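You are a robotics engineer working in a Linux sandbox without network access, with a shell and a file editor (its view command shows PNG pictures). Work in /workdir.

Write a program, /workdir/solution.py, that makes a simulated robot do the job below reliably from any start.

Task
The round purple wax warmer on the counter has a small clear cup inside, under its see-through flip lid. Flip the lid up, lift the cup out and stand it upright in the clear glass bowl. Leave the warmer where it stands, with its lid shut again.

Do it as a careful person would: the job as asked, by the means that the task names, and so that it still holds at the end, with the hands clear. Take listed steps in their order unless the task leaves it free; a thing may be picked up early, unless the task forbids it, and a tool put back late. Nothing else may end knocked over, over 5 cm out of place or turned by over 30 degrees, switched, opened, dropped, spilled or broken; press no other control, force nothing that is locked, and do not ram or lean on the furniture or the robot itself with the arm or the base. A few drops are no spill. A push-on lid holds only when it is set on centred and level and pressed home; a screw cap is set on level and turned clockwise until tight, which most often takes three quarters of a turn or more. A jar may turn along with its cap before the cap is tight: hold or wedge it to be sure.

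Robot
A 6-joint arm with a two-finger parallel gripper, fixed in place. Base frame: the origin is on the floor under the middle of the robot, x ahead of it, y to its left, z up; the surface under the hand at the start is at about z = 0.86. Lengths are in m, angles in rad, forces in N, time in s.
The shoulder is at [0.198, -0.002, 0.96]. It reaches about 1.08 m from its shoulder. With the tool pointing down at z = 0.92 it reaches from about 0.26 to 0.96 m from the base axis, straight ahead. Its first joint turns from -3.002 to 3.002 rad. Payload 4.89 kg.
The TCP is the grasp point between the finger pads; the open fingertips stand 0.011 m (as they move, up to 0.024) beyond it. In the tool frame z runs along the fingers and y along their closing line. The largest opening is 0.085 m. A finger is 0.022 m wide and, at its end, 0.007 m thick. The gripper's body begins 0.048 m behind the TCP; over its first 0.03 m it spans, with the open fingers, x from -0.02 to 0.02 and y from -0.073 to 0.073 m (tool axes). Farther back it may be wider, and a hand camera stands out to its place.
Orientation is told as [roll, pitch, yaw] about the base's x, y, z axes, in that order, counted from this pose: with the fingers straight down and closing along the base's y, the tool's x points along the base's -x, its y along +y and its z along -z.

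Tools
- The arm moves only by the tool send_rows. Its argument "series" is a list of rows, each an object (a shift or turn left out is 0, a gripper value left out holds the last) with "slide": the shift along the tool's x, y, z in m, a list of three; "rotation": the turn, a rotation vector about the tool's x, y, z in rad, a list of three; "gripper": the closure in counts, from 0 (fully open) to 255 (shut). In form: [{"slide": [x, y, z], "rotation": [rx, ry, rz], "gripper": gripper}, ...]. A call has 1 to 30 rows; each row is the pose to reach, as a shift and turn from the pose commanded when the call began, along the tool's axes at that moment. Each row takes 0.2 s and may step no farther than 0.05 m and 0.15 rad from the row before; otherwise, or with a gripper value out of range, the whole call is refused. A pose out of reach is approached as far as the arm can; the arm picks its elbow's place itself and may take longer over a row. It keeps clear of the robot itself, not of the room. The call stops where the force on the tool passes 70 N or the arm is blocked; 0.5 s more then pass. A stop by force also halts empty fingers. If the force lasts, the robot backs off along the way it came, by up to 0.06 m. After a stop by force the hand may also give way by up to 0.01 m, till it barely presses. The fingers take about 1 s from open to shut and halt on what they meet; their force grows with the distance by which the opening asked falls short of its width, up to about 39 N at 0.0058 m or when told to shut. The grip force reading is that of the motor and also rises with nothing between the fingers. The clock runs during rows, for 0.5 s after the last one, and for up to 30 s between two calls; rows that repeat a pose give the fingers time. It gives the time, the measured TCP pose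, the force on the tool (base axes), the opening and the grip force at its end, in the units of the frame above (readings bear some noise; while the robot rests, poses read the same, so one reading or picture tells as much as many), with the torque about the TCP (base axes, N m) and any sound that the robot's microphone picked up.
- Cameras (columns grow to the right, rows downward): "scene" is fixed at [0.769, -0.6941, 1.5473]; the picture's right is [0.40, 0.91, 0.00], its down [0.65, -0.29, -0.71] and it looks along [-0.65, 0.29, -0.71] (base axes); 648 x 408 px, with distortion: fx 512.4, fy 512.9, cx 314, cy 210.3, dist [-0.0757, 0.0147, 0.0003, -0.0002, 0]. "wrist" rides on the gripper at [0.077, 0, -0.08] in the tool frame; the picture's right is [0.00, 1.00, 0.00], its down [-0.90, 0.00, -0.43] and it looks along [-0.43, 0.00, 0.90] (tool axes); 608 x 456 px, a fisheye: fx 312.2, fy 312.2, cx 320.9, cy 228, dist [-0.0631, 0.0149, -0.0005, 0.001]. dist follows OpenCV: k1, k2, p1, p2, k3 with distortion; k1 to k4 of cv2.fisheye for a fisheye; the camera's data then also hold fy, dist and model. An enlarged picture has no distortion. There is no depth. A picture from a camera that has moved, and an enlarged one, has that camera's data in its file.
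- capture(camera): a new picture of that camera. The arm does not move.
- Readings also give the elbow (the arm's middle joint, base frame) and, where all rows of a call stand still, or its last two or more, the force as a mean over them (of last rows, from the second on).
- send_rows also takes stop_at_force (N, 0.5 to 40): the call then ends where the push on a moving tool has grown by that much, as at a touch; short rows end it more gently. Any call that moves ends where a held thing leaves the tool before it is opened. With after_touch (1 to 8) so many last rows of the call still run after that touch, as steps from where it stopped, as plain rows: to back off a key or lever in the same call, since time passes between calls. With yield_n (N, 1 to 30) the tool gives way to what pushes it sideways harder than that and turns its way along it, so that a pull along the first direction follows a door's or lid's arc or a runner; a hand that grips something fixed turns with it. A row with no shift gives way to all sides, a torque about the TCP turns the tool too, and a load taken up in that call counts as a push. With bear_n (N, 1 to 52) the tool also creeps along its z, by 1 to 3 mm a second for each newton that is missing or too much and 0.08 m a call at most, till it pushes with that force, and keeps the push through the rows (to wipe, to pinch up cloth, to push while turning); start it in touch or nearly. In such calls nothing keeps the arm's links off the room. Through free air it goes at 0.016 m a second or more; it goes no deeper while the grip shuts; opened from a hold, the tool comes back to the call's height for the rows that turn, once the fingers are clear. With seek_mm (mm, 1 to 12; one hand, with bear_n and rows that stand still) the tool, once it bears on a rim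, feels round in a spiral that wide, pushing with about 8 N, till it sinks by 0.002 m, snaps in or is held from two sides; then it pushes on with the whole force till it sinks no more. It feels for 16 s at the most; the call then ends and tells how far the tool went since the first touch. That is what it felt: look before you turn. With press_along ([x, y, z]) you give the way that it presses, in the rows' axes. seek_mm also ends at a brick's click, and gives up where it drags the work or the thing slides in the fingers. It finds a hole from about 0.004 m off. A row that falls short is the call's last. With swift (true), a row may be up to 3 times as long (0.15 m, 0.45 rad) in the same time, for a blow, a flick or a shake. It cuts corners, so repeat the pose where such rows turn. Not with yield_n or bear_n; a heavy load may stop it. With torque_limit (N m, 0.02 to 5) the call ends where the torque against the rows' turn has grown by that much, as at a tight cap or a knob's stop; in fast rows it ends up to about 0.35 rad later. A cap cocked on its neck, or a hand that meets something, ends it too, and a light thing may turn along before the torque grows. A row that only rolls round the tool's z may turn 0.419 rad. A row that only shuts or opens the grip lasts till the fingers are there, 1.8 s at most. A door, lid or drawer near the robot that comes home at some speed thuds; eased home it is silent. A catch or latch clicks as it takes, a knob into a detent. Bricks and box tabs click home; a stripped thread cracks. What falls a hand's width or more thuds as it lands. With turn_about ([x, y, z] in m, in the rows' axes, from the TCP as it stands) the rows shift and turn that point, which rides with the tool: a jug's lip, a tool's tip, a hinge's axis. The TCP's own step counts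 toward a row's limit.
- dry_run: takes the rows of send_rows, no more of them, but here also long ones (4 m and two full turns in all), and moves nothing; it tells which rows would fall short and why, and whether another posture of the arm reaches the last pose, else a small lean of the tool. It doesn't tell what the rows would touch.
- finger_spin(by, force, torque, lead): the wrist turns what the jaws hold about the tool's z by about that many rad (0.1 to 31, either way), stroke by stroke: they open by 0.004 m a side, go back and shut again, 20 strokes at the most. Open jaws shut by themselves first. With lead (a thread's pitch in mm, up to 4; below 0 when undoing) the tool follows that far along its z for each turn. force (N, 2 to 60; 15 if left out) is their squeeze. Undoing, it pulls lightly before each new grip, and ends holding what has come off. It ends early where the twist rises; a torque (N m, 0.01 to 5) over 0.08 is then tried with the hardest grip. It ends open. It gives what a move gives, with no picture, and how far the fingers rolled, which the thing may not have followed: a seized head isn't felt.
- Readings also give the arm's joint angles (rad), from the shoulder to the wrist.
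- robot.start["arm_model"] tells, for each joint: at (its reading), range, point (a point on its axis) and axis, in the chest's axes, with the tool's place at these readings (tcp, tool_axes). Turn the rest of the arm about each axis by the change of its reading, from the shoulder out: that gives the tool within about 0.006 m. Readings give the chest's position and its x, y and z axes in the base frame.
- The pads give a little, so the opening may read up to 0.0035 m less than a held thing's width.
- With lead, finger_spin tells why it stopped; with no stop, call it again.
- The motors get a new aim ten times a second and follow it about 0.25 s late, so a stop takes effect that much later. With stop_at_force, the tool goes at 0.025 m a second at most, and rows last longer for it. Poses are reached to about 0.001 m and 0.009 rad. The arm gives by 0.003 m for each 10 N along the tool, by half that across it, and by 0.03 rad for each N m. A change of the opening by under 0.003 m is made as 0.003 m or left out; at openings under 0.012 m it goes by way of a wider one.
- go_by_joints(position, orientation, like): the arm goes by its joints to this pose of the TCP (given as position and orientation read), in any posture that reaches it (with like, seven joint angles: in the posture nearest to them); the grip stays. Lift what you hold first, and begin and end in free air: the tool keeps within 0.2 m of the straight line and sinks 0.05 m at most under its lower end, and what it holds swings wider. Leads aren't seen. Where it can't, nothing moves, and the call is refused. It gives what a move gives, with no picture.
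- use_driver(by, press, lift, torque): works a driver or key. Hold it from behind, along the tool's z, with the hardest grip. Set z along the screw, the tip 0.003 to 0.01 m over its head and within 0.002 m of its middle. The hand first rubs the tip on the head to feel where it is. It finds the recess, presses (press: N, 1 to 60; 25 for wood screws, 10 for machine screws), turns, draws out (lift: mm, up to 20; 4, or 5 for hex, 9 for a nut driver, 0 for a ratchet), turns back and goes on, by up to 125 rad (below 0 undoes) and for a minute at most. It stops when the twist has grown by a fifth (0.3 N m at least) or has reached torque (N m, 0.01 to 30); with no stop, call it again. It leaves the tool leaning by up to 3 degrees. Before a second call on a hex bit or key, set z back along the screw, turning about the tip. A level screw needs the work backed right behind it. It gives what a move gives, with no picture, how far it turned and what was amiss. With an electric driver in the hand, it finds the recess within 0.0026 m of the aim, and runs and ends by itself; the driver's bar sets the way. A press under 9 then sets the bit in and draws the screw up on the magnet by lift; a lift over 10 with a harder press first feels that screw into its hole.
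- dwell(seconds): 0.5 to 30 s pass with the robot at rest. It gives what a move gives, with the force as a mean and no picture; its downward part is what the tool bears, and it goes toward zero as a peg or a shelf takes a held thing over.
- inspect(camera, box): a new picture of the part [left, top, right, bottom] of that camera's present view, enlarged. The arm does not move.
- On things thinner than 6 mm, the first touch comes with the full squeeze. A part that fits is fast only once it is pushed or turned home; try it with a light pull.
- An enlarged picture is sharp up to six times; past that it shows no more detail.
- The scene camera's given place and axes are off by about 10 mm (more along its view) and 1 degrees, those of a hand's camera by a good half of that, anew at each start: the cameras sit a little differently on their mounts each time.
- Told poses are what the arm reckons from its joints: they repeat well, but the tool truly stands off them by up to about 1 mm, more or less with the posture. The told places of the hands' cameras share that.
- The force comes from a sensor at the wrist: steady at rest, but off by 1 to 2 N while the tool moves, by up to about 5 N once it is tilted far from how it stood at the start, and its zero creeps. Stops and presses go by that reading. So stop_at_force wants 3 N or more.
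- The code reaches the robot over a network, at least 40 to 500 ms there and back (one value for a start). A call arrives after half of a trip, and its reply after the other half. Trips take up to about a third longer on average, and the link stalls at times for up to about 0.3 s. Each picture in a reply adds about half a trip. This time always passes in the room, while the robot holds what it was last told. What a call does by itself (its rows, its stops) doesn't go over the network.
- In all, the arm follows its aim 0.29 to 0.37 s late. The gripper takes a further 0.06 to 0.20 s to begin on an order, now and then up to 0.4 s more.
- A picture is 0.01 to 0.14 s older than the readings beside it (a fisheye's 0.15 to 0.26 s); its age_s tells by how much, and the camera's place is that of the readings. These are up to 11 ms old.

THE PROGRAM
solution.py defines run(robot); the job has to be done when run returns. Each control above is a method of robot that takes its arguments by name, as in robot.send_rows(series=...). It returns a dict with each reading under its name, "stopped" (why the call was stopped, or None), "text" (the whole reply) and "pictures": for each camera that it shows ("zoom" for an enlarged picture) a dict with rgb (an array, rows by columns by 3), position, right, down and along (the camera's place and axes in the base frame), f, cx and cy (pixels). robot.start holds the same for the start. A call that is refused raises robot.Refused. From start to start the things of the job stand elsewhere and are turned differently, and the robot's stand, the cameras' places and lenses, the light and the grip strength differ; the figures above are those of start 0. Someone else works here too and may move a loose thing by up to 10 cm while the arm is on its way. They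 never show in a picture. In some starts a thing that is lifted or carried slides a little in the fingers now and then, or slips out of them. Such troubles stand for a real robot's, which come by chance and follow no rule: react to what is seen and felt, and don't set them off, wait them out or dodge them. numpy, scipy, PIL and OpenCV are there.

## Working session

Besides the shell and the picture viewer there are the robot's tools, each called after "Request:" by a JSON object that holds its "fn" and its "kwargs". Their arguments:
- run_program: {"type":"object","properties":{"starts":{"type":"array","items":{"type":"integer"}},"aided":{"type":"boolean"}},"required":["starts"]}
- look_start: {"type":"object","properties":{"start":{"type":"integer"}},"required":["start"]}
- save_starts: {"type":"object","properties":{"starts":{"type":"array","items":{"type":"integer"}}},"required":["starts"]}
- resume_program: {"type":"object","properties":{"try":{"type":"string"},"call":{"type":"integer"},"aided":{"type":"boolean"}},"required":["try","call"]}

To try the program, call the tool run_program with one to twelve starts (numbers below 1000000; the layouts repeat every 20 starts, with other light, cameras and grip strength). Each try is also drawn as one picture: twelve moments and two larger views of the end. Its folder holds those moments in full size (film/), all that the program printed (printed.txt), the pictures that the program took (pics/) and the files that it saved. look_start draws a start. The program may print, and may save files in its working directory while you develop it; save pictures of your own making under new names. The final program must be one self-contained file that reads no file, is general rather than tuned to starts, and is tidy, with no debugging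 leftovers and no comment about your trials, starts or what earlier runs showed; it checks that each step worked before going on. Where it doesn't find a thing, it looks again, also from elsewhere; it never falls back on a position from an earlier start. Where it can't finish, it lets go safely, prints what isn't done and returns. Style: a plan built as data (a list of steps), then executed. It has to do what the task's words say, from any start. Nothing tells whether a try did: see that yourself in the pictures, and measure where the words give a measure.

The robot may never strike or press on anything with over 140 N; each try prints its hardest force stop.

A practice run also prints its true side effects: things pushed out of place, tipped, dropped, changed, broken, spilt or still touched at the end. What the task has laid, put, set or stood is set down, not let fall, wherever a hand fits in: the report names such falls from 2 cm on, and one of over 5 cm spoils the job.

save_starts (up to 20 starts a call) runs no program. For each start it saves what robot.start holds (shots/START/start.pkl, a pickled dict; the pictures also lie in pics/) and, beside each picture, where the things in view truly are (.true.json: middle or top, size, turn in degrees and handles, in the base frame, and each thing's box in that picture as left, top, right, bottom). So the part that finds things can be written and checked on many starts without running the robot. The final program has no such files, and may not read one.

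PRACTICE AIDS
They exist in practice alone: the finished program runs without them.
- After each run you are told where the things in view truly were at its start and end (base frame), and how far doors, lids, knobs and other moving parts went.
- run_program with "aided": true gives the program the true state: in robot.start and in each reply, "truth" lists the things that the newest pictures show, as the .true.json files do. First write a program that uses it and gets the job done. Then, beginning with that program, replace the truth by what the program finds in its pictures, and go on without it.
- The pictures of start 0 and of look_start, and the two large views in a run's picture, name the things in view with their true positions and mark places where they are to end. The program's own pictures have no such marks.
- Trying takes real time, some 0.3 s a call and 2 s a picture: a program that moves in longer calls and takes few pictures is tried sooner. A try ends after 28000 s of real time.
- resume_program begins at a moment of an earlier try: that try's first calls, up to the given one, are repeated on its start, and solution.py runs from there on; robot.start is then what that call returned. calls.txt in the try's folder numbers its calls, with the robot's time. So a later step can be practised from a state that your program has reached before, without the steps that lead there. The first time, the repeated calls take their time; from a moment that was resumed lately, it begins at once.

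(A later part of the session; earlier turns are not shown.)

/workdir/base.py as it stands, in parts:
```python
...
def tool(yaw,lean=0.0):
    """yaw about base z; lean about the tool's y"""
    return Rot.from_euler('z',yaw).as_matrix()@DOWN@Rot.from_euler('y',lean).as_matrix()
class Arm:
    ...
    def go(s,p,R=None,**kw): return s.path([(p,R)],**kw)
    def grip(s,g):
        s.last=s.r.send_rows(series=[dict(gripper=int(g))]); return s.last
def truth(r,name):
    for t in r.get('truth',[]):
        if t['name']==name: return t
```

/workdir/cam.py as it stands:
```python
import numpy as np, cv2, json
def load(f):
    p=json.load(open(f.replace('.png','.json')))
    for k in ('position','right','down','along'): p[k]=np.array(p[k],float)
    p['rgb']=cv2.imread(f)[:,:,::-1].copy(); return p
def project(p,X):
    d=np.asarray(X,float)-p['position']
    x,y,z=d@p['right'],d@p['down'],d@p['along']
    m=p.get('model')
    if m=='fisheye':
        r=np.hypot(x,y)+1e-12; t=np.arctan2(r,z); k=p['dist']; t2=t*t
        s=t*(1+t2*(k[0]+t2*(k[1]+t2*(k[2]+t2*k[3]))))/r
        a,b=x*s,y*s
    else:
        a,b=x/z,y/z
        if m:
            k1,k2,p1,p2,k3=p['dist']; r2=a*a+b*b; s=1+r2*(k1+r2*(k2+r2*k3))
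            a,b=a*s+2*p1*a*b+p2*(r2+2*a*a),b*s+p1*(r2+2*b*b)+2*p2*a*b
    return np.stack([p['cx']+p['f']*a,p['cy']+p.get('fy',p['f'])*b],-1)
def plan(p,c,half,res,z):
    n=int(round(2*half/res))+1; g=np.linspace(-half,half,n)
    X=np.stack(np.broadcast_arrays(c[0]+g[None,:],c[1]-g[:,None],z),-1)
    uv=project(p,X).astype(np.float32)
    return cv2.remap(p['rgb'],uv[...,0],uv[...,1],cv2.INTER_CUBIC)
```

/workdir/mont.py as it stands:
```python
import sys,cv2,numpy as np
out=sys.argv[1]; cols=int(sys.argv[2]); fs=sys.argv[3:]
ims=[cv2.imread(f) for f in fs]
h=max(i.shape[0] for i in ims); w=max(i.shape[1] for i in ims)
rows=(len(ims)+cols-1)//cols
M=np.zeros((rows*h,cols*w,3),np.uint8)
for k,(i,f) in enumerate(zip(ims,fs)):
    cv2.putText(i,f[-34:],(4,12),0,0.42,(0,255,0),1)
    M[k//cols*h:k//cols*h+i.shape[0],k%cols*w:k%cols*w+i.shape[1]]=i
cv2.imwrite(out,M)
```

View /workdir/m.png

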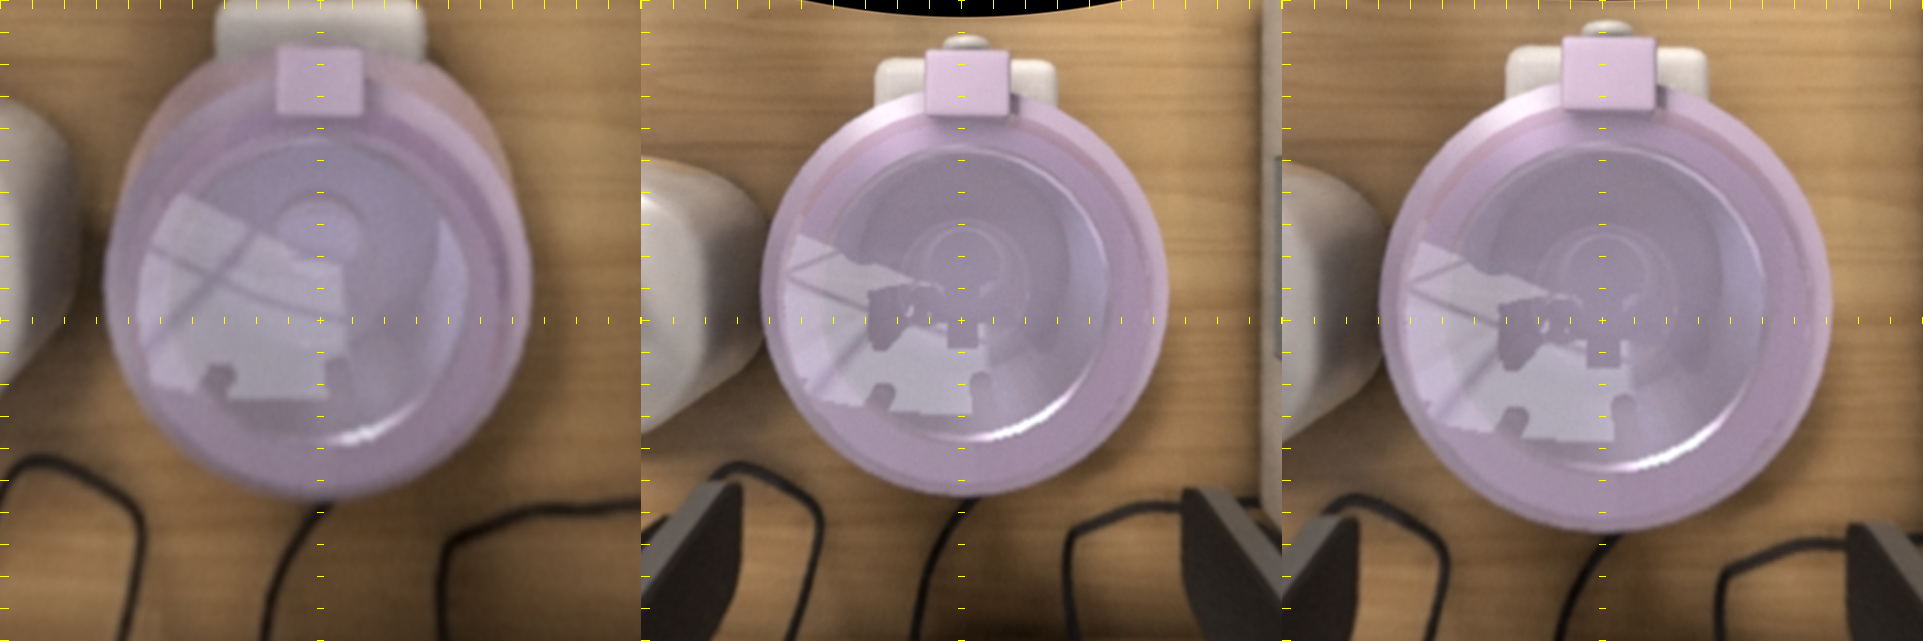

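```bash
cd /workdir; cat > e2.py <<'E'
def run(robot):
    a=Arm(robot)
    C=np.array([0.42,-0.67,0.]); H=np.array([0.42,-0.736,0.967])
    Y=-np.pi/2
    def show(tag,r):
        print(tag,r['clock'],r['position'],r['force'],r['wrist_torque'],r['opening'],r['stopped'],[l for l in r['text'].split('\n') if 'sound' in l or 'hear' in l],(truth(r,'wax warmer lid') or {}).get('now'),(truth(r,'wax warmer') or {}).get('centre'))
    def tcp(corner,R): return corner-R@np.array([-0.011,0,0.024])
    def arc(deg,r=0.143,off=-0.01):
        t=np.radians(deg); return H+np.array([0,np.cos(t)*r-np.sin(t)*off,np.sin(t)*r+np.cos(t)*off])
    R=tool(Y,-0.9)
    a.go([a.p[0],a.p[1],1.15],grip=255)
    a.go([0.42,-0.55,1.05],tool(Y))
    show('pre',a.go(tcp(arc(0,0.17,-0.015),R),R))
    robot.capture(camera='wrist')
    show('in',a.go(tcp(arc(0,0.143,-0.015),R),R,stop_at_force=4))
    robot.inspect(camera='scene',box=[160,250,400,408])
    for d in (2,4,6,8,10,15,20,30,40):
        show(d,a.go(tcp(arc(d),R),R,step=0.006))
    show('c',robot.capture(camera='wrist'))
    show('out',a.go(tcp(arc(35,0.17),R),R,step=0.006))
    show('d',robot.dwell(seconds=2))
    show('c',robot.capture(camera='wrist'))
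    robot.inspect(camera='scene',box=[160,250,400,408])
E
cat base.py e2.py > solution.py
```

```text
(no output)
```

Request:
{"fn": "run_program", "kwargs": {"starts": [0], "aided": true}}

```text
start 0: the program crashed; ended at 19 s after 16 calls; force stops 0; side effects: wax warmer lid was changed; wax warmer lid is still touched; picture: runs/004_start0/film.png
truly, at the start (base frame, m): dose cup middle [0.42, -0.67, 0.934], turned 0.0 degrees; glass blending bowl middle [0.27, -0.4, 0.885], turned -169.0 degrees; wax warmer lid middle [0.42, -0.669, 0.973], turned to -0.0 degrees (shut 0.0, open 105.0); tumbler middle [0.08, -0.44, 0.908], turned 180.0 degrees; facial steamer switch middle [0.19, -0.611, 0.886], turned to -0.0 degrees (shut 0.0, open 44.0); facial steamer middle [0.185, -0.69, 0.977], turned -180.0 degrees; wax puck middle [0.403, -0.495, 0.871], turned -173.0 degrees; wax warmer dial middle [0.42, -0.569, 0.888], turned to 0.0 degrees (shut 0.0, open 140.0); makeup sponge middle [-0.04, -0.42, 0.882]; wax puck middle [0.419, -0.448, 0.871], turned -173.0 degrees; brush drying rack middle [-0.06, -0.6, 0.932], turned 180.0 degrees; wax puck dish middle [0.425, -0.47, 0.867], turned -173.0 degrees; wax warmer middle [0.42, -0.664, 0.912], turned -180.0 degrees; wax puck middle [0.454, -0.487, 0.871], turned -173.0 degrees; makeup sponge middle [-0.09, -0.42, 0.882]; facial steamer plug middle [0.34, -0.861, 1.03], turned -180.0 degrees
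truly, at the end (base frame, m): dose cup middle [0.42, -0.67, 0.934], turned 0.0 degrees; glass blending bowl middle [0.27, -0.4, 0.885], turned -169.0 degrees; wax warmer lid middle [0.42, -0.685, 1.011], turned to 36.0 degrees (shut 0.0, open 105.0); wax warmer dial middle [0.42, -0.569, 0.888], turned to 0.0 degrees (shut 0.0, open 140.0); wax warmer middle [0.42, -0.664, 0.912], turned -180.0 degrees; wax puck middle [0.403, -0.495, 0.871], turned -173.0 degrees; wax puck middle [0.454, -0.487, 0.871], turned -173.0 degrees; wax puck dish middle [0.425, -0.47, 0.867], turned -173.0 degrees; wax puck middle [0.419, -0.448, 0.871], turned -173.0 degrees; wax warmer plug middle [0.41, -0.861, 1.03], turned -180.0 degrees; towel warmer plug middle [0.48, -0.861, 1.03], turned -180.0 degrees; wax warmer cord middle [0.413, -0.822, 0.906]; facial steamer plug middle [0.34, -0.861, 1.03], turned -180.0 degrees; facial steamer switch middle [0.19, -0.611, 0.886], turned to -0.0 degrees (shut 0.0, open 44.0); facial steamer middle [0.185, -0.69, 0.977], turned -180.0 degrees; towel warmer cord middle [0.531, -0.825, 0.894]
truly, parts that move: wax warmer lid turns from 0 (shut) to 105 (open) degrees: -0 at the start, -0 to 36 on the way, 36 at the end; facial steamer switch turns from 0 (shut) to 44 (open) degrees: -0 at the start, -0 to -0 on the way, -0 at the end; wax warmer dial turns from 0 (shut) to 140 (open) degrees: 0 at the start, 0 to 0 on the way, 0 at the end
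pre 6.6 [0.4194, -0.5401, 0.9585] [0.6, -2.0, 1.0] [0.35, 0.03, 0.0] 0.0 None [] -0.0 [0.42, -0.664, 0.912]
in 8.4 [0.4201, -0.5671, 0.9581] [1.5, -0.8, 1.0] [0.25, 0.12, -0.1] 0.0 None [] -0.0 [0.42, -0.664, 0.912]
2 9.6 [0.4199, -0.5668, 0.9682] [0.7, -1.4, 1.1] [0.29, 0.05, -0.04] 0.0 None [] -0.0 [0.42, -0.664, 0.912]
4 10.5 [0.4199, -0.567, 0.9739] [0.7, -2.2, 0.6] [0.39, 0.05, -0.02] 0.0 None [] 0.9 [0.42, -0.664, 0.912]
6 11.3 [0.42, -0.5671, 0.9785] [0.7, -2.0, 0.3] [0.3, 0.07, -0.06] 0.0 None [] 2.7 [0.42, -0.664, 0.912]
8 12.2 [0.42, -0.5668, 0.9833] [0.7, -1.3, 0.0] [0.26, 0.07, -0.08] 0.0 None [] 4.5 [0.42, -0.664, 0.912]
10 13.1 [0.4194, -0.5678, 0.9884] [0.8, -1.1, 0.7] [0.34, 0.08, -0.02] 0.0 None [] 6.7 [0.42, -0.664, 0.912]
15 14.3 [0.4197, -0.5692, 1.0007] [1.2, -1.3, 1.0] [0.3, 0.1, -0.08] 0.0 None [] 11.5 [0.42, -0.664, 0.912]
20 15.6 [0.4198, -0.5724, 1.0129] [1.1, -0.8, 1.3] [0.34, 0.06, -0.06] 0.0 None [] 16.3 [0.42, -0.664, 0.912]
30 17.2 [0.4199, -0.5814, 1.0361] [1.1, -1.7, 0.9] [0.29, 0.1, -0.09] 0.0 None [] 26.2 [0.42, -0.664, 0.912]
40 18.9 [0.4202, -0.5942, 1.0575] [0.7, -1.3, 1.1] [0.31, 0.06, -0.03] 0.0 None [] 36.0 [0.42, -0.664, 0.912]
Traceback (most recent call last):
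  File "solution.py", line 54, in run
    show('c',robot.capture(camera='wrist'))
    ~~~~^^^^^^^^^^^^^^^^^^^^^^^^^^^^^^^^^^^
  File "solution.py", line 41, in show
    print(tag,r['clock'],r['position'],r['force'],r['wrist_torque'],r['opening'],r['stopped'],[l for l in r['text'].split('\n') if 'sound' in l or 'hear' in l],(truth(r,'wax warmer lid') or {}).get('now'),(truth(r,'wax warmer') or {}).get('centre'))
              ~^^^^^^^^^
KeyError: 'clock'
```

```bash
cd /workdir; cat >> base.py <<'E'
def show(tag,r):
    extra=[l for l in r['text'].split('\n') if l.split(':')[0] not in ('clock','position','orientation','force','wrist_torque','opening','finger_force','joint angles','elbow','chest position','chest axes',"joints allow a turn about the tool's z of")]
    print(tag,r.get('clock'),r.get('position'),'F',r.get('force'),r.get('opening'),r.get('finger_force'),r['stopped'],[e[:200] for e in extra],'lid',(truth(r,'wax warmer lid') or {}).get('now'),'W',(truth(r,'wax warmer') or {}).get('centre'),'cup',[(truth(r,'dose cup') or {}).get(k) for k in('centre','tilt')])
E
cat > e2.py <<'E'
def run(robot):
    a=Arm(robot)
    C=np.array([0.42,-0.67,0.]); H=np.array([0.42,-0.736,0.967])
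    Y=-np.pi/2
    def tcp(corner,R): return corner-R@np.array([-0.011,0,0.024])
    def arc(deg,r=0.143,off=-0.01):
        t=np.radians(deg); return H+np.array([0,np.cos(t)*r-np.sin(t)*off,np.sin(t)*r+np.cos(t)*off])
    R=tool(Y,-0.9)
    show('back',a.go(tcp(arc(25),R),R,step=0.006))
    show('d',robot.dwell(seconds=2))
    for d in (40,50,60,70,80,85,90,95,100):
        show(d,a.go(tcp(arc(d),R),R,step=0.006))
        if d in (60,80,90):
            show('back',a.go(tcp(arc(d-6),R),R,step=0.006))
    show('c',robot.capture(camera='wrist'))
    show('d',robot.dwell(seconds=2))
    robot.inspect(camera='scene',box=[60,200,400,408])
E
cat base.py e2.py > solution.py; cat runs/004_start0/calls.txt | tail -4
```

```text
13 15.6 s send_rows
14 17.2 s send_rows
15 18.9 s send_rows
16 19.0 s capture
```

Request:
{"fn": "resume_program", "kwargs": {"try": "004_start0", "call": 15, "aided": true}}

```text
start 0: the program ran to its end; ended at 45 s after 17 calls; force stops 0; side effects: wax warmer lid was changed; picture: runs/005_start0/film.png
truly, at the start (base frame, m): dose cup middle [0.42, -0.67, 0.934], turned 0.0 degrees; glass blending bowl middle [0.27, -0.4, 0.885], turned -169.0 degrees; wax warmer lid middle [0.42, -0.669, 0.973], turned to -0.0 degrees (shut 0.0, open 105.0); tumbler middle [0.08, -0.44, 0.908], turned 180.0 degrees; facial steamer switch middle [0.19, -0.611, 0.886], turned to -0.0 degrees (shut 0.0, open 44.0); facial steamer middle [0.185, -0.69, 0.977], turned -180.0 degrees; wax puck middle [0.403, -0.495, 0.871], turned -173.0 degrees; wax warmer dial middle [0.42, -0.569, 0.888], turned to 0.0 degrees (shut 0.0, open 140.0); makeup sponge middle [-0.04, -0.42, 0.882]; wax puck middle [0.419, -0.448, 0.871], turned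 -173.0 degrees; brush drying rack middle [-0.06, -0.6, 0.932], turned 180.0 degrees; wax puck dish middle [0.425, -0.47, 0.867], turned -173.0 degrees; wax warmer middle [0.42, -0.664, 0.912], turned -180.0 degrees; wax puck middle [0.454, -0.487, 0.871], turned -173.0 degrees; makeup sponge middle [-0.09, -0.42, 0.882]; facial steamer plug middle [0.34, -0.861, 1.03], turned -180.0 degrees
truly, at the end (base frame, m): dose cup middle [0.42, -0.67, 0.934], turned 0.0 degrees; glass blending bowl middle [0.27, -0.4, 0.885], turned -169.0 degrees; wax warmer lid middle [0.42, -0.749, 1.034], turned to 95.8 degrees (shut 0.0, open 105.0); wax warmer plug middle [0.41, -0.861, 1.03], turned -180.0 degrees; towel warmer plug middle [0.48, -0.861, 1.03], turned -180.0 degrees; facial steamer plug middle [0.34, -0.861, 1.03], turned -180.0 degrees; wax warmer middle [0.42, -0.664, 0.912], turned -180.0 degrees; wax warmer cord middle [0.413, -0.822, 0.906]; towel warmer cord middle [0.531, -0.825, 0.894]; wax warmer dial middle [0.42, -0.569, 0.888], turned to 0.0 degrees (shut 0.0, open 140.0); facial steamer cord middle [0.281, -0.824, 0.887]; bath oil jar lid middle [0.277, -0.931, 1.273], turned 174.0 degrees; facial steamer middle [0.185, -0.69, 0.977], turned -180.0 degrees; wax puck middle [0.403, -0.495, 0.871], turned -173.0 degrees; wax puck middle [0.454, -0.487, 0.871], turned -173.0 degrees; wax puck dish middle [0.425, -0.47, 0.867], turned -173.0 degrees
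truly, parts that move: wax warmer lid turns from 0 (shut) to 105 (open) degrees: -0 at the start, -0 to 95.8 on the way, 95.8 at the end; facial steamer switch turns from 0 (shut) to 44 (open) degrees: -0 at the start, -0 to -0 on the way, -0 at the end; wax warmer dial turns from 0 (shut) to 140 (open) degrees: 0 at the start, 0 to 0 on the way, 0 at the end
back 21.0 [0.4193, -0.577, 1.0246] F [0.9, -2.1, 1.6] 0.0 30.1 None [] lid 36.0 W [0.42, -0.664, 0.912] cup [[0.42, -0.67, 0.934], 0]
d 23.6 [0.4193, -0.5771, 1.0245] F [0.8, -2.4, 1.7] 0.0 30.2 None ['mean force: [0.79, -2.15, 1.63]'] lid 36.0 W [0.42, -0.664, 0.912] cup [[0.42, -0.67, 0.934], 0]
40 25.7 [0.4194, -0.5942, 1.0582] F [0.9, -0.9, 1.0] 0.0 29.9 None [] lid 36.2 W [0.42, -0.664, 0.912] cup [[0.42, -0.67, 0.934], 0]
50 27.4 [0.419, -0.6106, 1.0767] F [0.8, -1.1, 0.8] 0.0 29.9 None [] lid 45.9 W [0.42, -0.664, 0.912] cup [[0.42, -0.67, 0.934], 0]
60 29.0 [0.4198, -0.6295, 1.0926] F [0.9, -1.3, 1.3] 0.0 29.8 None [] lid 55.8 W [0.42, -0.664, 0.912] cup [[0.42, -0.67, 0.934], 0]
back 30.3 [0.4192, -0.6182, 1.0834] F [0.6, -2.1, 1.4] 0.0 30.4 None [] lid 55.8 W [0.42, -0.664, 0.912] cup [[0.42, -0.67, 0.934], 0]
70 32.4 [0.4189, -0.6518, 1.1042] F [0.6, -1.2, 1.0] 0.0 30.3 None [] lid 65.9 W [0.42, -0.664, 0.912] cup [[0.42, -0.67, 0.934], 0]
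80 34.0 [0.4193, -0.6753, 1.1126] F [1.3, -1.3, 1.0] 0.0 29.0 None [] lid 75.8 W [0.42, -0.664, 0.912] cup [[0.42, -0.67, 0.934], 0]
back 35.3 [0.4191, -0.6611, 1.1081] F [0.4, -1.1, 1.3] 0.0 29.9 None [] lid 75.8 W [0.42, -0.664, 0.912] cup [[0.42, -0.67, 0.934], 0]
85 36.9 [0.4197, -0.6878, 1.1148] F [0.7, -1.3, 1.7] 0.0 28.7 None [] lid 80.9 W [0.42, -0.664, 0.912] cup [[0.42, -0.67, 0.934], 0]
90 38.2 [0.4192, -0.7005, 1.1168] F [1.4, -0.9, 1.3] 0.0 30.0 None [] lid 86.0 W [0.42, -0.664, 0.912] cup [[0.42, -0.67, 0.934], 0]
back 39.5 [0.4194, -0.6858, 1.1147] F [1.1, -2.0, 1.5] 0.0 30.0 None [] lid 86.0 W [0.42, -0.664, 0.912] cup [[0.42, -0.67, 0.934], 0]
95 41.1 [0.4198, -0.7125, 1.1164] F [1.4, -1.2, 1.7] 0.0 30.7 None [] lid 90.8 W [0.42, -0.664, 0.912] cup [[0.42, -0.67, 0.934], 0]
100 42.4 [0.419, -0.725, 1.1161] F [1.4, -1.0, 1.6] 0.0 30.2 None [] lid 95.8 W [0.42, -0.664, 0.912] cup [[0.42, -0.67, 0.934], 0]
c None None F None None None None ['taken'] lid 95.8 W [0.42, -0.664, 0.912] cup [[0.42, -0.67, 0.934], 0]
d 45.1 [0.419, -0.7249, 1.116] F [1.2, -1.3, 1.6] 0.0 30.3 None ['mean force: [1.25, -1.28, 1.58]'] lid 95.8 W [0.42, -0.664, 0.912] cup [[0.42, -0.67, 0.934], 0]
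```

```bash
cd /workdir; cat > e2.py <<'E'
def run(robot):
    a=Arm(robot)
    C=np.array([0.42,-0.67,0.]); H=np.array([0.42,-0.736,0.967])
    Y=-np.pi/2
    def tcp(corner,R): return corner-R@np.array([-0.011,0,0.024])
    def arc(deg,r=0.143,off=-0.01):
        t=np.radians(deg); return H+np.array([0,np.cos(t)*r-np.sin(t)*off,np.sin(t)*r+np.cos(t)*off])
    R=tool(Y,-0.9)
    show('open',a.go(tcp(arc(107),R),R,step=0.006))
    show('away',a.go([0.42,-0.67,1.12],R))
    show('away',a.go([0.42,-0.67,1.12],tool(Y),grip=0))
    robot.capture(camera='wrist')
    robot.inspect(camera='scene',box=[60,200,400,408])
    show('low',a.go([0.42,-0.67,1.04],tool(Y)))
    robot.capture(camera='wrist')
    robot.inspect(camera='wrist',box=[220,110,420,310])
    show('low',a.go([0.42,-0.67,0.99],tool(Y),grip=60))
    robot.capture(camera='wrist')
    robot.inspect(camera='wrist',box=[220,130,420,330])
    show('in',a.go([0.42,-0.67,0.945],tool(Y),stop_at_force=4))
    robot.capture(camera='wrist')
    robot.inspect(camera='scene',box=[100,220,360,408])
    for g in (90,100,110,120,130,140):
        show(g,a.grip(g))
    robot.capture(camera='wrist')
    show('up',a.go([0.42,-0.67,1.03],tool(Y),step=0.01))
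    robot.capture(camera='wrist')
    robot.inspect(camera='wrist',box=[220,200,420,400])
    robot.inspect(camera='scene',box=[100,200,360,408])
E
cat base.py e2.py > solution.py; tail -3 runs/005_start0/calls.txt
```

```text
30 42.5 s capture
31 45.1 s dwell
32 45.1 s inspect
```

Request:
{"fn": "resume_program", "kwargs": {"try": "005_start0", "call": 29, "aided": true}}

```text
start 0: the program ran to its end; ended at 62 s after 25 calls; force stops 0; side effects: wax warmer lid was changed; picture: runs/006_start0/film.png
truly, at the start (base frame, m): dose cup middle [0.42, -0.67, 0.934], turned 0.0 degrees; glass blending bowl middle [0.27, -0.4, 0.885], turned -169.0 degrees; wax warmer lid middle [0.42, -0.669, 0.973], turned to -0.0 degrees (shut 0.0, open 105.0); tumbler middle [0.08, -0.44, 0.908], turned 180.0 degrees; facial steamer switch middle [0.19, -0.611, 0.886], turned to -0.0 degrees (shut 0.0, open 44.0); facial steamer middle [0.185, -0.69, 0.977], turned -180.0 degrees; wax puck middle [0.403, -0.495, 0.871], turned -173.0 degrees; wax warmer dial middle [0.42, -0.569, 0.888], turned to 0.0 degrees (shut 0.0, open 140.0); makeup sponge middle [-0.04, -0.42, 0.882]; wax puck middle [0.419, -0.448, 0.871], turned -173.0 degrees; brush drying rack middle [-0.06, -0.6, 0.932], turned 180.0 degrees; wax puck dish middle [0.425, -0.47, 0.867], turned -173.0 degrees; wax warmer middle [0.42, -0.664, 0.912], turned -180.0 degrees; wax puck middle [0.454, -0.487, 0.871], turned -173.0 degrees; makeup sponge middle [-0.09, -0.42, 0.882]; facial steamer plug middle [0.34, -0.861, 1.03], turned -180.0 degrees
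truly, at the end (base frame, m): dose cup middle [0.419, -0.67, 0.934], turned 0.0 degrees; glass blending bowl middle [0.27, -0.4, 0.885], turned -169.0 degrees; wax warmer lid middle [0.42, -0.757, 1.031], turned to 103.1 degrees (shut 0.0, open 105.0); wax warmer middle [0.42, -0.664, 0.912], turned -180.0 degrees; wax warmer dial middle [0.42, -0.569, 0.888], turned to 0.0 degrees (shut 0.0, open 140.0); wax warmer plug middle [0.41, -0.861, 1.03], turned -180.0 degrees; towel warmer plug middle [0.48, -0.861, 1.03], turned -180.0 degrees; wax warmer cord middle [0.413, -0.822, 0.906]; facial steamer plug middle [0.34, -0.861, 1.03], turned -180.0 degrees; towel warmer cord middle [0.531, -0.825, 0.894]; wax puck middle [0.403, -0.495, 0.871], turned -173.0 degrees; wax puck middle [0.454, -0.487, 0.871], turned -173.0 degrees; facial steamer cord middle [0.281, -0.824, 0.887]; wax puck dish middle [0.425, -0.47, 0.867], turned -173.0 degrees; wax puck middle [0.419, -0.448, 0.871], turned -173.0 degrees; facial steamer middle [0.185, -0.69, 0.977], turned -180.0 degrees
truly, parts that move: wax warmer lid turns from 0 (shut) to 105 (open) degrees: -0 at the start, -0 to 103.1 on the way, 103.1 at the end; facial steamer switch turns from 0 (shut) to 44 (open) degrees: -0 at the start, -0 to -0 on the way, -0 at the end; wax warmer dial turns from 0 (shut) to 140 (open) degrees: 0 at the start, 0 to 0 on the way, 0 at the end
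open 43.6 [0.4196, -0.743, 1.113] F [0.8, -1.8, 1.6] 0.0 30.1 None [] lid 103.1 W [0.42, -0.664, 0.912] cup [[0.42, -0.67, 0.934], 0]
away 44.7 [0.4198, -0.6702, 1.1204] F [1.1, -2.0, 1.2] 0.0 30.2 None [] lid 103.1 W [0.42, -0.664, 0.912] cup [[0.42, -0.67, 0.934], 0]
away 47.0 [0.4211, -0.6697, 1.1202] F [-0.8, 0.2, -0.7] 0.0852 0.1 None [] lid 103.1 W [0.42, -0.664, 0.912] cup [[0.42, -0.67, 0.934], 0]
low 48.5 [0.4207, -0.6705, 1.0403] F [-0.5, -0.3, -0.6] 0.0852 0.1 None [] lid 103.1 W [0.42, -0.664, 0.912] cup [[0.42, -0.67, 0.934], 0]
low 49.8 [0.4208, -0.6708, 0.9902] F [-0.9, -0.6, 0.1] 0.0653 0.1 None [] lid 103.1 W [0.42, -0.664, 0.912] cup [[0.42, -0.67, 0.934], 0]
in 51.6 [0.4205, -0.671, 0.9761] F [-1.3, -0.3, 0.6] 0.0653 0.0 stopped in row 2: the force on the tool changed by as much as was asked; the commanded pose now lies on the row's line, as far along as the tool got ["stopped in row 2: the force on the tool changed by as much as was asked; the commanded pose now lies on the row's line, as far along as the tool got"] lid 103.1 W [0.42, -0.664, 0.912] cup [[0.42, -0.67, 0.934], 0]
90 52.9 [0.4206, -0.6709, 0.9762] F [-0.4, -0.2, 0.1] 0.0552 0.0 None ['mean force: [-0.76, -0.28, 0.18]'] lid 103.1 W [0.42, -0.664, 0.912] cup [[0.42, -0.67, 0.934], 0]
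100 54.4 [0.4206, -0.6709, 0.9762] F [-0.5, -0.3, -0.2] 0.0524 0.0 None ['mean force: [-0.48, -0.17, -0.07]'] lid 103.1 W [0.42, -0.664, 0.912] cup [[0.42, -0.67, 0.934], 0]
110 55.8 [0.4206, -0.6709, 0.9762] F [-0.4, -0.2, -0.1] 0.0484 0.2 None ['mean force: [-0.48, -0.11, -0.1]'] lid 103.1 W [0.42, -0.664, 0.912] cup [[0.42, -0.67, 0.934], 0]
120 56.7 [0.4206, -0.6709, 0.9762] F [-0.6, -0.2, -0.1] 0.0451 0.0 None ['mean force: [-0.49, -0.12, -0.11]'] lid 103.1 W [0.42, -0.664, 0.912] cup [[0.42, -0.67, 0.934], 0]
130 58.1 [0.4206, -0.6708, 0.9764] F [-0.6, 0.0, 0.5] 0.0413 0.3 None ['mean force: [-0.63, 0.02, 0.45]'] lid 103.1 W [0.42, -0.664, 0.912] cup [[0.42, -0.67, 0.934], 0]
140 59.8 [0.4209, -0.6708, 0.9771] F [0.4, 0.0, 3.0] 0.0389 0.2 None ['mean force: [-0.06, 0.11, 2.67]'] lid 103.1 W [0.42, -0.664, 0.912] cup [[0.419, -0.67, 0.934], 1]
up 61.8 [0.4202, -0.6699, 1.0302] F [-0.5, 0.0, -1.1] 0.0389 0.0 None [] lid 103.1 W [0.42, -0.664, 0.912] cup [[0.419, -0.67, 0.934], 0]
```

```bash
cd /workdir; ls runs/006_start0/pics/*.png; python3 mont.py m.png 3 $(ls runs/006_start0/pics/*.png | tail -n 12 | head -9)
```

```text
runs/006_start0/pics/044_wrist.png
runs/006_start0/pics/045_zoom.png
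runs/006_start0/pics/047_wrist.png
runs/006_start0/pics/048_zoom.png
runs/006_start0/pics/050_wrist.png
runs/006_start0/pics/051_zoom.png
runs/006_start0/pics/053_wrist.png
runs/006_start0/pics/054_zoom.png
runs/006_start0/pics/063_wrist.png
runs/006_start0/pics/065_wrist.png
runs/006_start0/pics/066_zoom.png
runs/006_start0/pics/067_zoom.png
```

View /workdir/m.png

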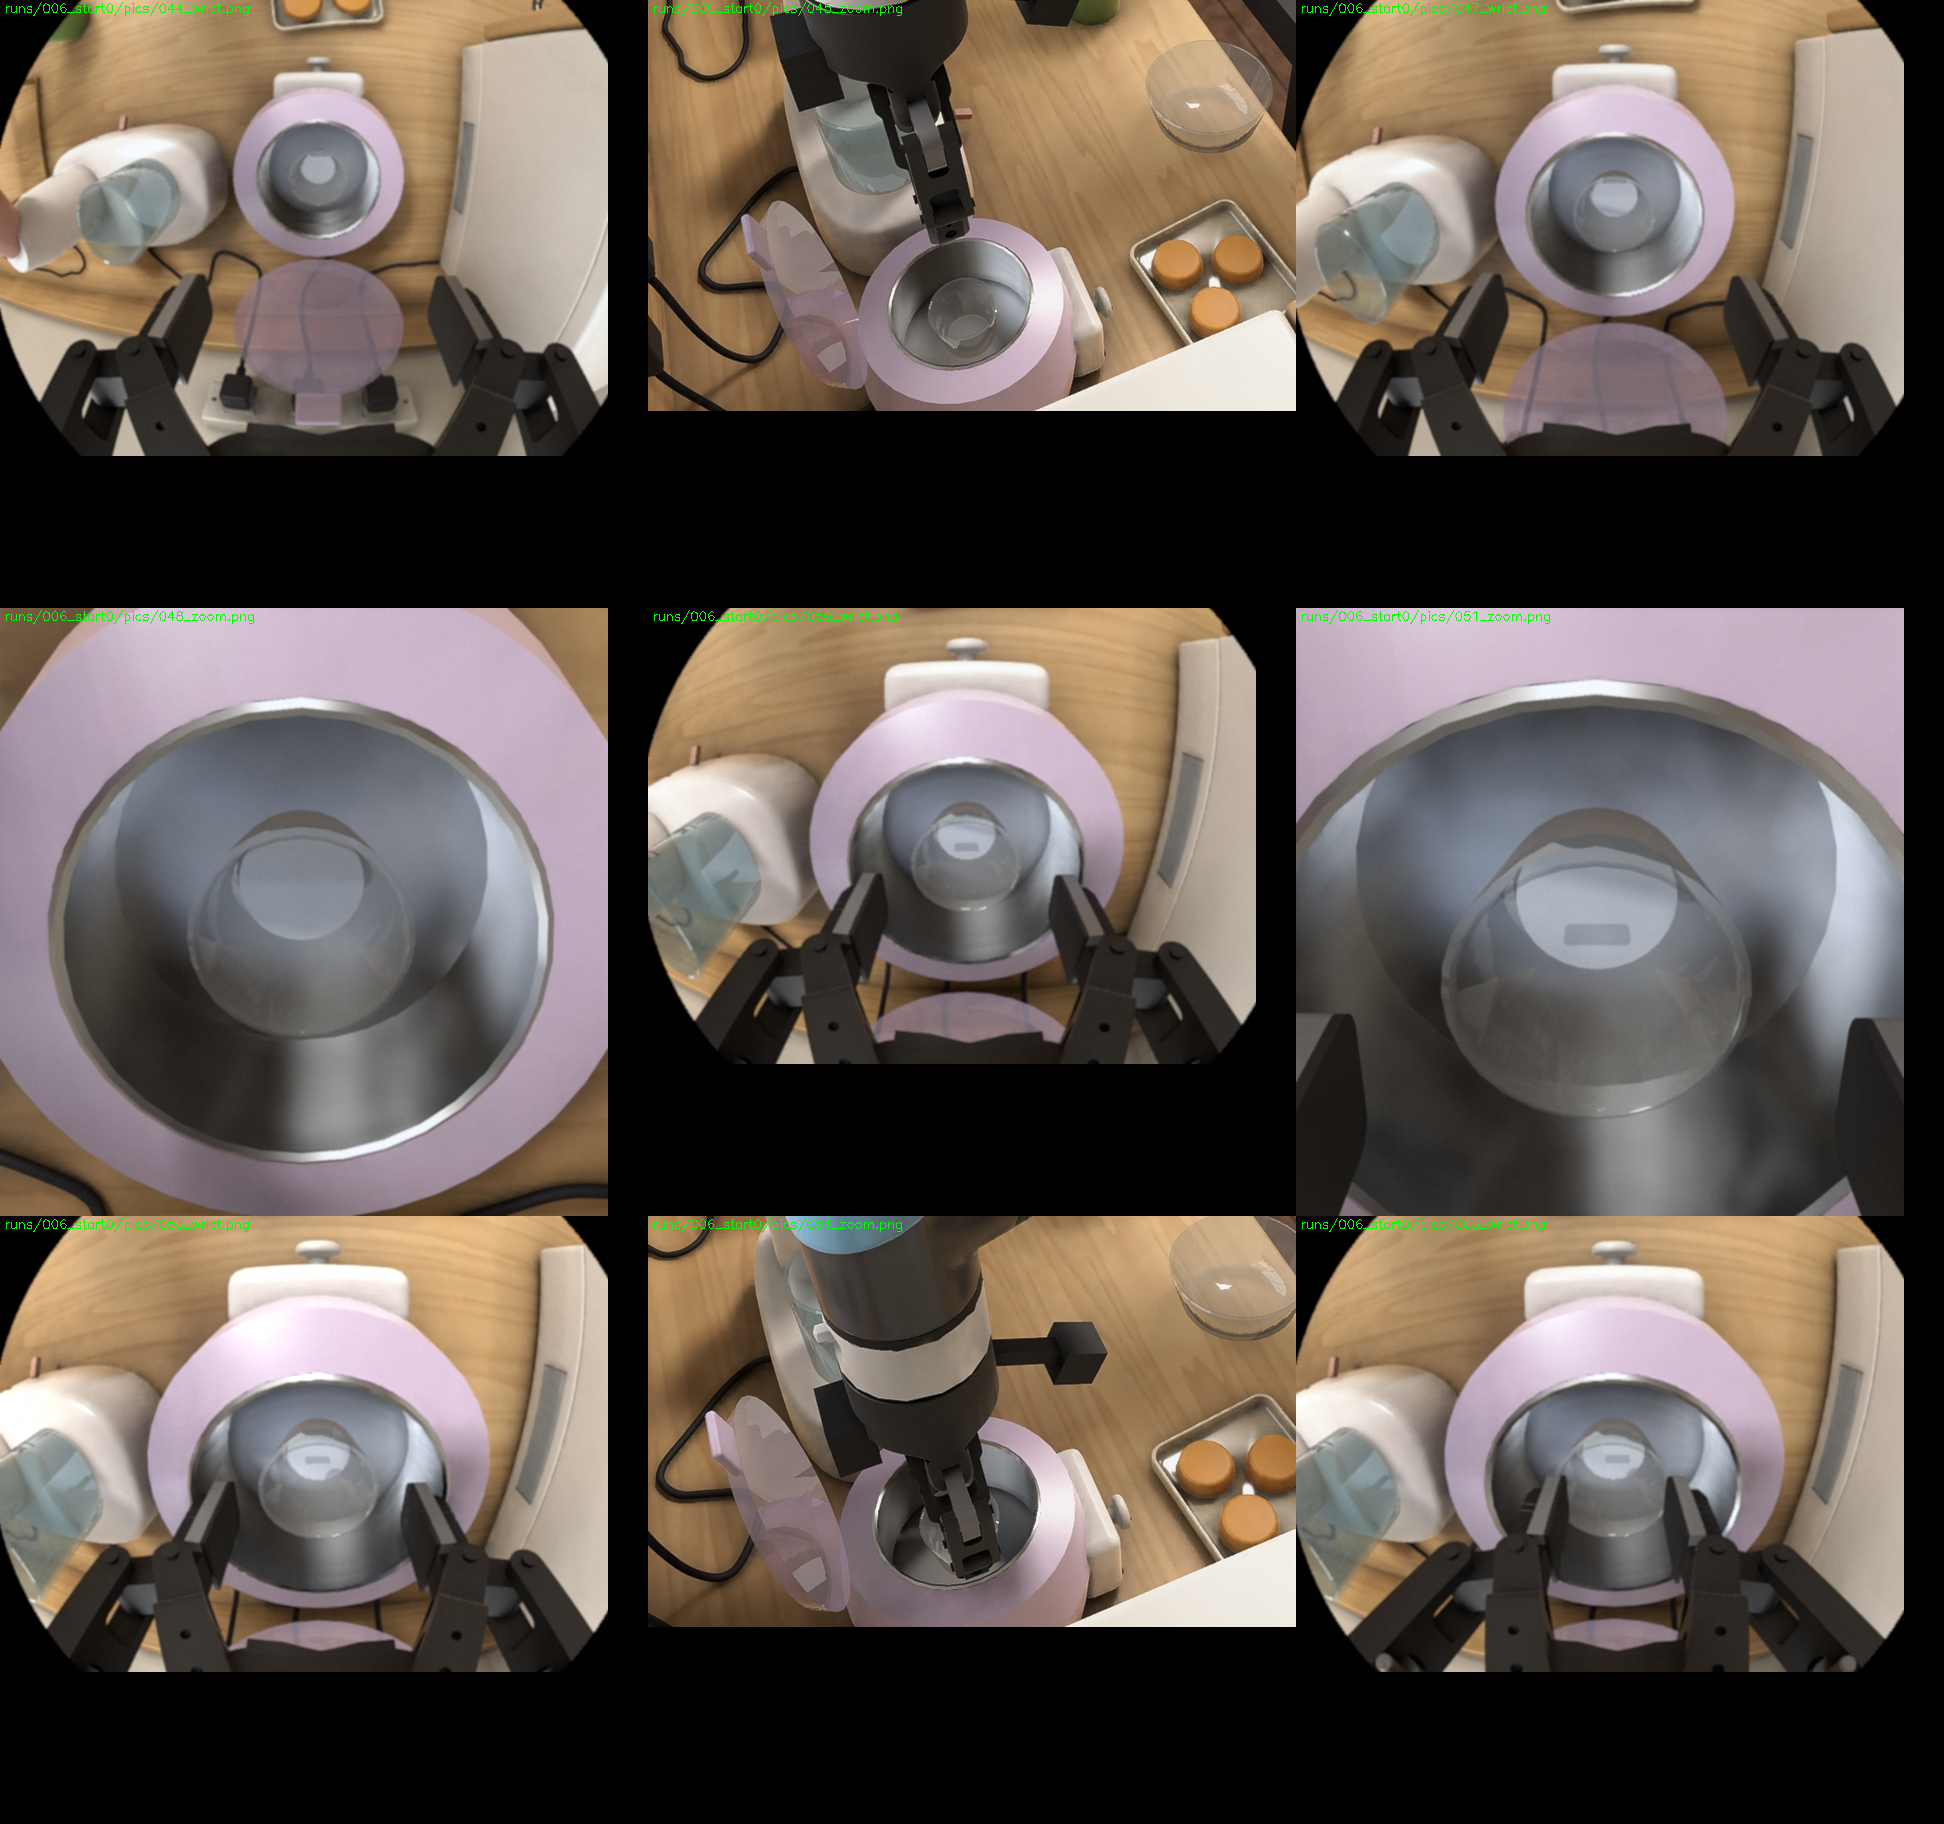

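```bash
cd /workdir; python3 - <<'E'
from cam import *
d='runs/006_start0/pics/'
ims=[]
for f,z in (('044_wrist',0.965),('047_wrist',0.965),('047_wrist',0.954)):
    im=plan(load(d+f+'.png'),(0.42,-0.67),0.08,0.00025,z)
    for k in range(0,641,40):
        cv2.line(im,(k,317),(k,323),(255,255,0));cv2.line(im,(317,k),(323,k),(255,255,0))
    ims.append(im)
cv2.imwrite('m.png',np.hstack(ims)[:,:,::-1])
E
cat > e2.py <<'E'
def run(robot):
    a=Arm(robot)
    Y=-np.pi/2
    a.go([0.42,-0.67,0.99],tool(Y),grip=60)
    for g,zs in ((60,(0.98,0.975,0.97,0.965,0.96,0.955)),(85,(0.98,0.97,0.965,0.96,0.955,0.95,0.945,0.94))):
        a.go([0.42,-0.67,0.99],tool(Y)); a.grip(g)
        for z in zs:
            r=a.go([0.42,-0.67,z]); show(z,r)
            if abs(r['force'][2])>4: break
        robot.capture(camera='wrist')
E
cat base.py e2.py > solution.py; cat runs/006_start0/calls.txt | tail -22 | head -10
```

```text
33 47.0 s capture
34 47.2 s inspect
35 48.5 s send_rows
36 48.5 s capture
37 48.7 s inspect
38 49.8 s send_rows
39 49.8 s capture
40 50.0 s inspect
41 51.6 s send_rows
42 51.7 s capture
```

View /workdir/m.png

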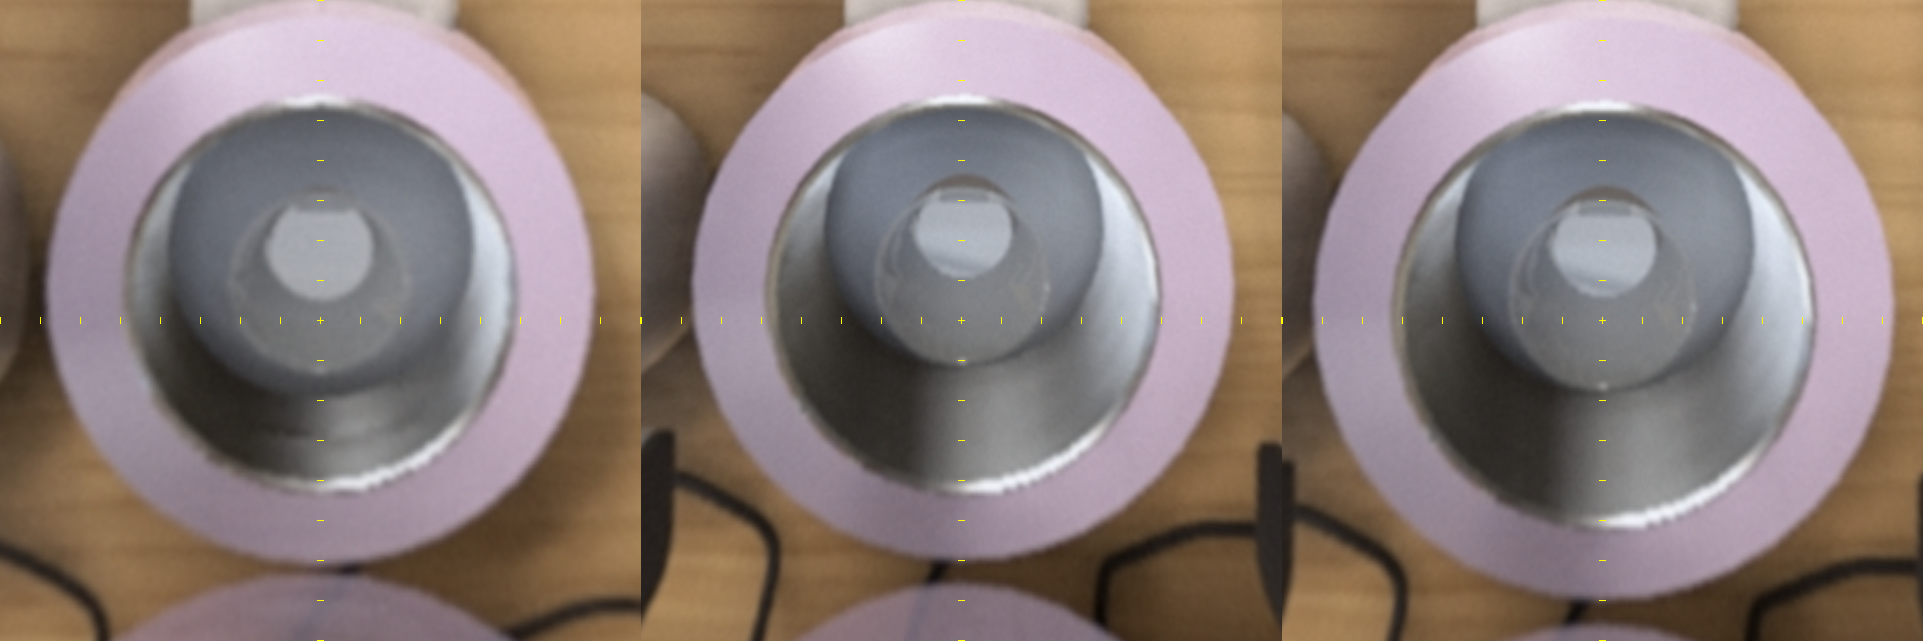

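Request:
{"fn": "resume_program", "kwargs": {"try": "006_start0", "call": 35, "aided": true}}

```text
start 0: the program ran to its end; ended at 63 s after 18 calls; force stops 0; side effects: wax warmer lid was changed; wax warmer is still touched; picture: runs/007_start0/film.png
truly, at the start (base frame, m): dose cup middle [0.42, -0.67, 0.934], turned 0.0 degrees; glass blending bowl middle [0.27, -0.4, 0.885], turned -169.0 degrees; wax warmer lid middle [0.42, -0.669, 0.973], turned to -0.0 degrees (shut 0.0, open 105.0); tumbler middle [0.08, -0.44, 0.908], turned 180.0 degrees; facial steamer switch middle [0.19, -0.611, 0.886], turned to -0.0 degrees (shut 0.0, open 44.0); facial steamer middle [0.185, -0.69, 0.977], turned -180.0 degrees; wax puck middle [0.403, -0.495, 0.871], turned -173.0 degrees; wax warmer dial middle [0.42, -0.569, 0.888], turned to 0.0 degrees (shut 0.0, open 140.0); makeup sponge middle [-0.04, -0.42, 0.882]; wax puck middle [0.419, -0.448, 0.871], turned -173.0 degrees; brush drying rack middle [-0.06, -0.6, 0.932], turned 180.0 degrees; wax puck dish middle [0.425, -0.47, 0.867], turned -173.0 degrees; wax warmer middle [0.42, -0.664, 0.912], turned -180.0 degrees; wax puck middle [0.454, -0.487, 0.871], turned -173.0 degrees; makeup sponge middle [-0.09, -0.42, 0.882]; facial steamer plug middle [0.34, -0.861, 1.03], turned -180.0 degrees
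truly, at the end (base frame, m): dose cup middle [0.42, -0.67, 0.934], turned 0.0 degrees; glass blending bowl middle [0.27, -0.4, 0.885], turned -169.0 degrees; wax warmer lid middle [0.42, -0.757, 1.031], turned to 103.1 degrees (shut 0.0, open 105.0); wax warmer middle [0.42, -0.664, 0.912], turned -180.0 degrees; wax warmer dial middle [0.42, -0.569, 0.888], turned to 0.0 degrees (shut 0.0, open 140.0); wax warmer cord middle [0.413, -0.822, 0.906]; wax puck middle [0.403, -0.495, 0.871], turned -173.0 degrees; wax puck middle [0.454, -0.487, 0.871], turned -173.0 degrees; wax warmer plug middle [0.41, -0.861, 1.03], turned -180.0 degrees; towel warmer plug middle [0.48, -0.861, 1.03], turned -180.0 degrees; facial steamer cord middle [0.281, -0.824, 0.887]; wax puck dish middle [0.425, -0.47, 0.867], turned -173.0 degrees; facial steamer plug middle [0.34, -0.861, 1.03], turned -180.0 degrees; wax puck middle [0.419, -0.448, 0.871], turned -173.0 degrees; facial steamer switch middle [0.19, -0.611, 0.886], turned to -0.0 degrees (shut 0.0, open 44.0); facial steamer middle [0.185, -0.69, 0.977], turned -180.0 degrees
truly, parts that move: wax warmer lid turns from 0 (shut) to 105 (open) degrees: -0 at the start, -0 to 103.1 on the way, 103.1 at the end; facial steamer switch turns from 0 (shut) to 44 (open) degrees: -0 at the start, -0 to -0 on the way, -0 at the end; wax warmer dial turns from 0 (shut) to 140 (open) degrees: 0 at the start, 0 to 0 on the way, 0 at the end
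0.98 52.1 [0.419, -0.6693, 0.9799] F [0.0, 0.2, -0.4] 0.0653 0.1 None [] lid 103.1 W [0.42, -0.664, 0.912] cup [[0.42, -0.67, 0.934], 0]
0.975 53.0 [0.4194, -0.6691, 0.976] F [0.5, -0.1, 2.3] 0.0653 0.3 None [] lid 103.1 W [0.42, -0.664, 0.912] cup [[0.42, -0.67, 0.934], 0]
0.97 53.8 [0.4195, -0.6691, 0.9755] F [1.0, -0.1, 10.3] 0.066 2.8 None [] lid 103.1 W [0.42, -0.664, 0.912] cup [[0.42, -0.67, 0.934], 0]
0.98 56.7 [0.4191, -0.6693, 0.9797] F [0.4, 0.2, -0.2] 0.0571 0.1 None [] lid 103.1 W [0.42, -0.664, 0.912] cup [[0.42, -0.67, 0.934], 0]
0.97 57.6 [0.4192, -0.6696, 0.9698] F [0.0, 0.0, 0.1] 0.0571 0.1 None [] lid 103.1 W [0.42, -0.664, 0.912] cup [[0.42, -0.67, 0.934], 0]
0.965 58.5 [0.4193, -0.6695, 0.965] F [-0.1, -0.1, -0.7] 0.0571 0.1 None [] lid 103.1 W [0.42, -0.664, 0.912] cup [[0.42, -0.67, 0.934], 0]
0.96 59.3 [0.4193, -0.6696, 0.9599] F [0.2, 0.1, -0.2] 0.0571 0.1 None [] lid 103.1 W [0.42, -0.664, 0.912] cup [[0.42, -0.67, 0.934], 0]
0.955 60.2 [0.4193, -0.6696, 0.9546] F [-0.4, -0.3, -0.3] 0.0571 0.0 None [] lid 103.1 W [0.42, -0.664, 0.912] cup [[0.42, -0.67, 0.934], 0]
0.95 61.0 [0.4194, -0.6695, 0.9503] F [-0.8, 0.0, -0.3] 0.0571 0.1 None [] lid 103.1 W [0.42, -0.664, 0.912] cup [[0.42, -0.67, 0.934], 0]
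0.945 61.9 [0.4194, -0.6695, 0.9455] F [-0.2, -0.2, 1.1] 0.0571 0.0 None [] lid 103.1 W [0.42, -0.664, 0.912] cup [[0.42, -0.67, 0.934], 0]
0.94 62.8 [0.4194, -0.6695, 0.9455] F [-1.0, 1.7, 11.8] 0.0571 0.3 None [] lid 103.1 W [0.42, -0.664, 0.912] cup [[0.42, -0.67, 0.934], 0]
```

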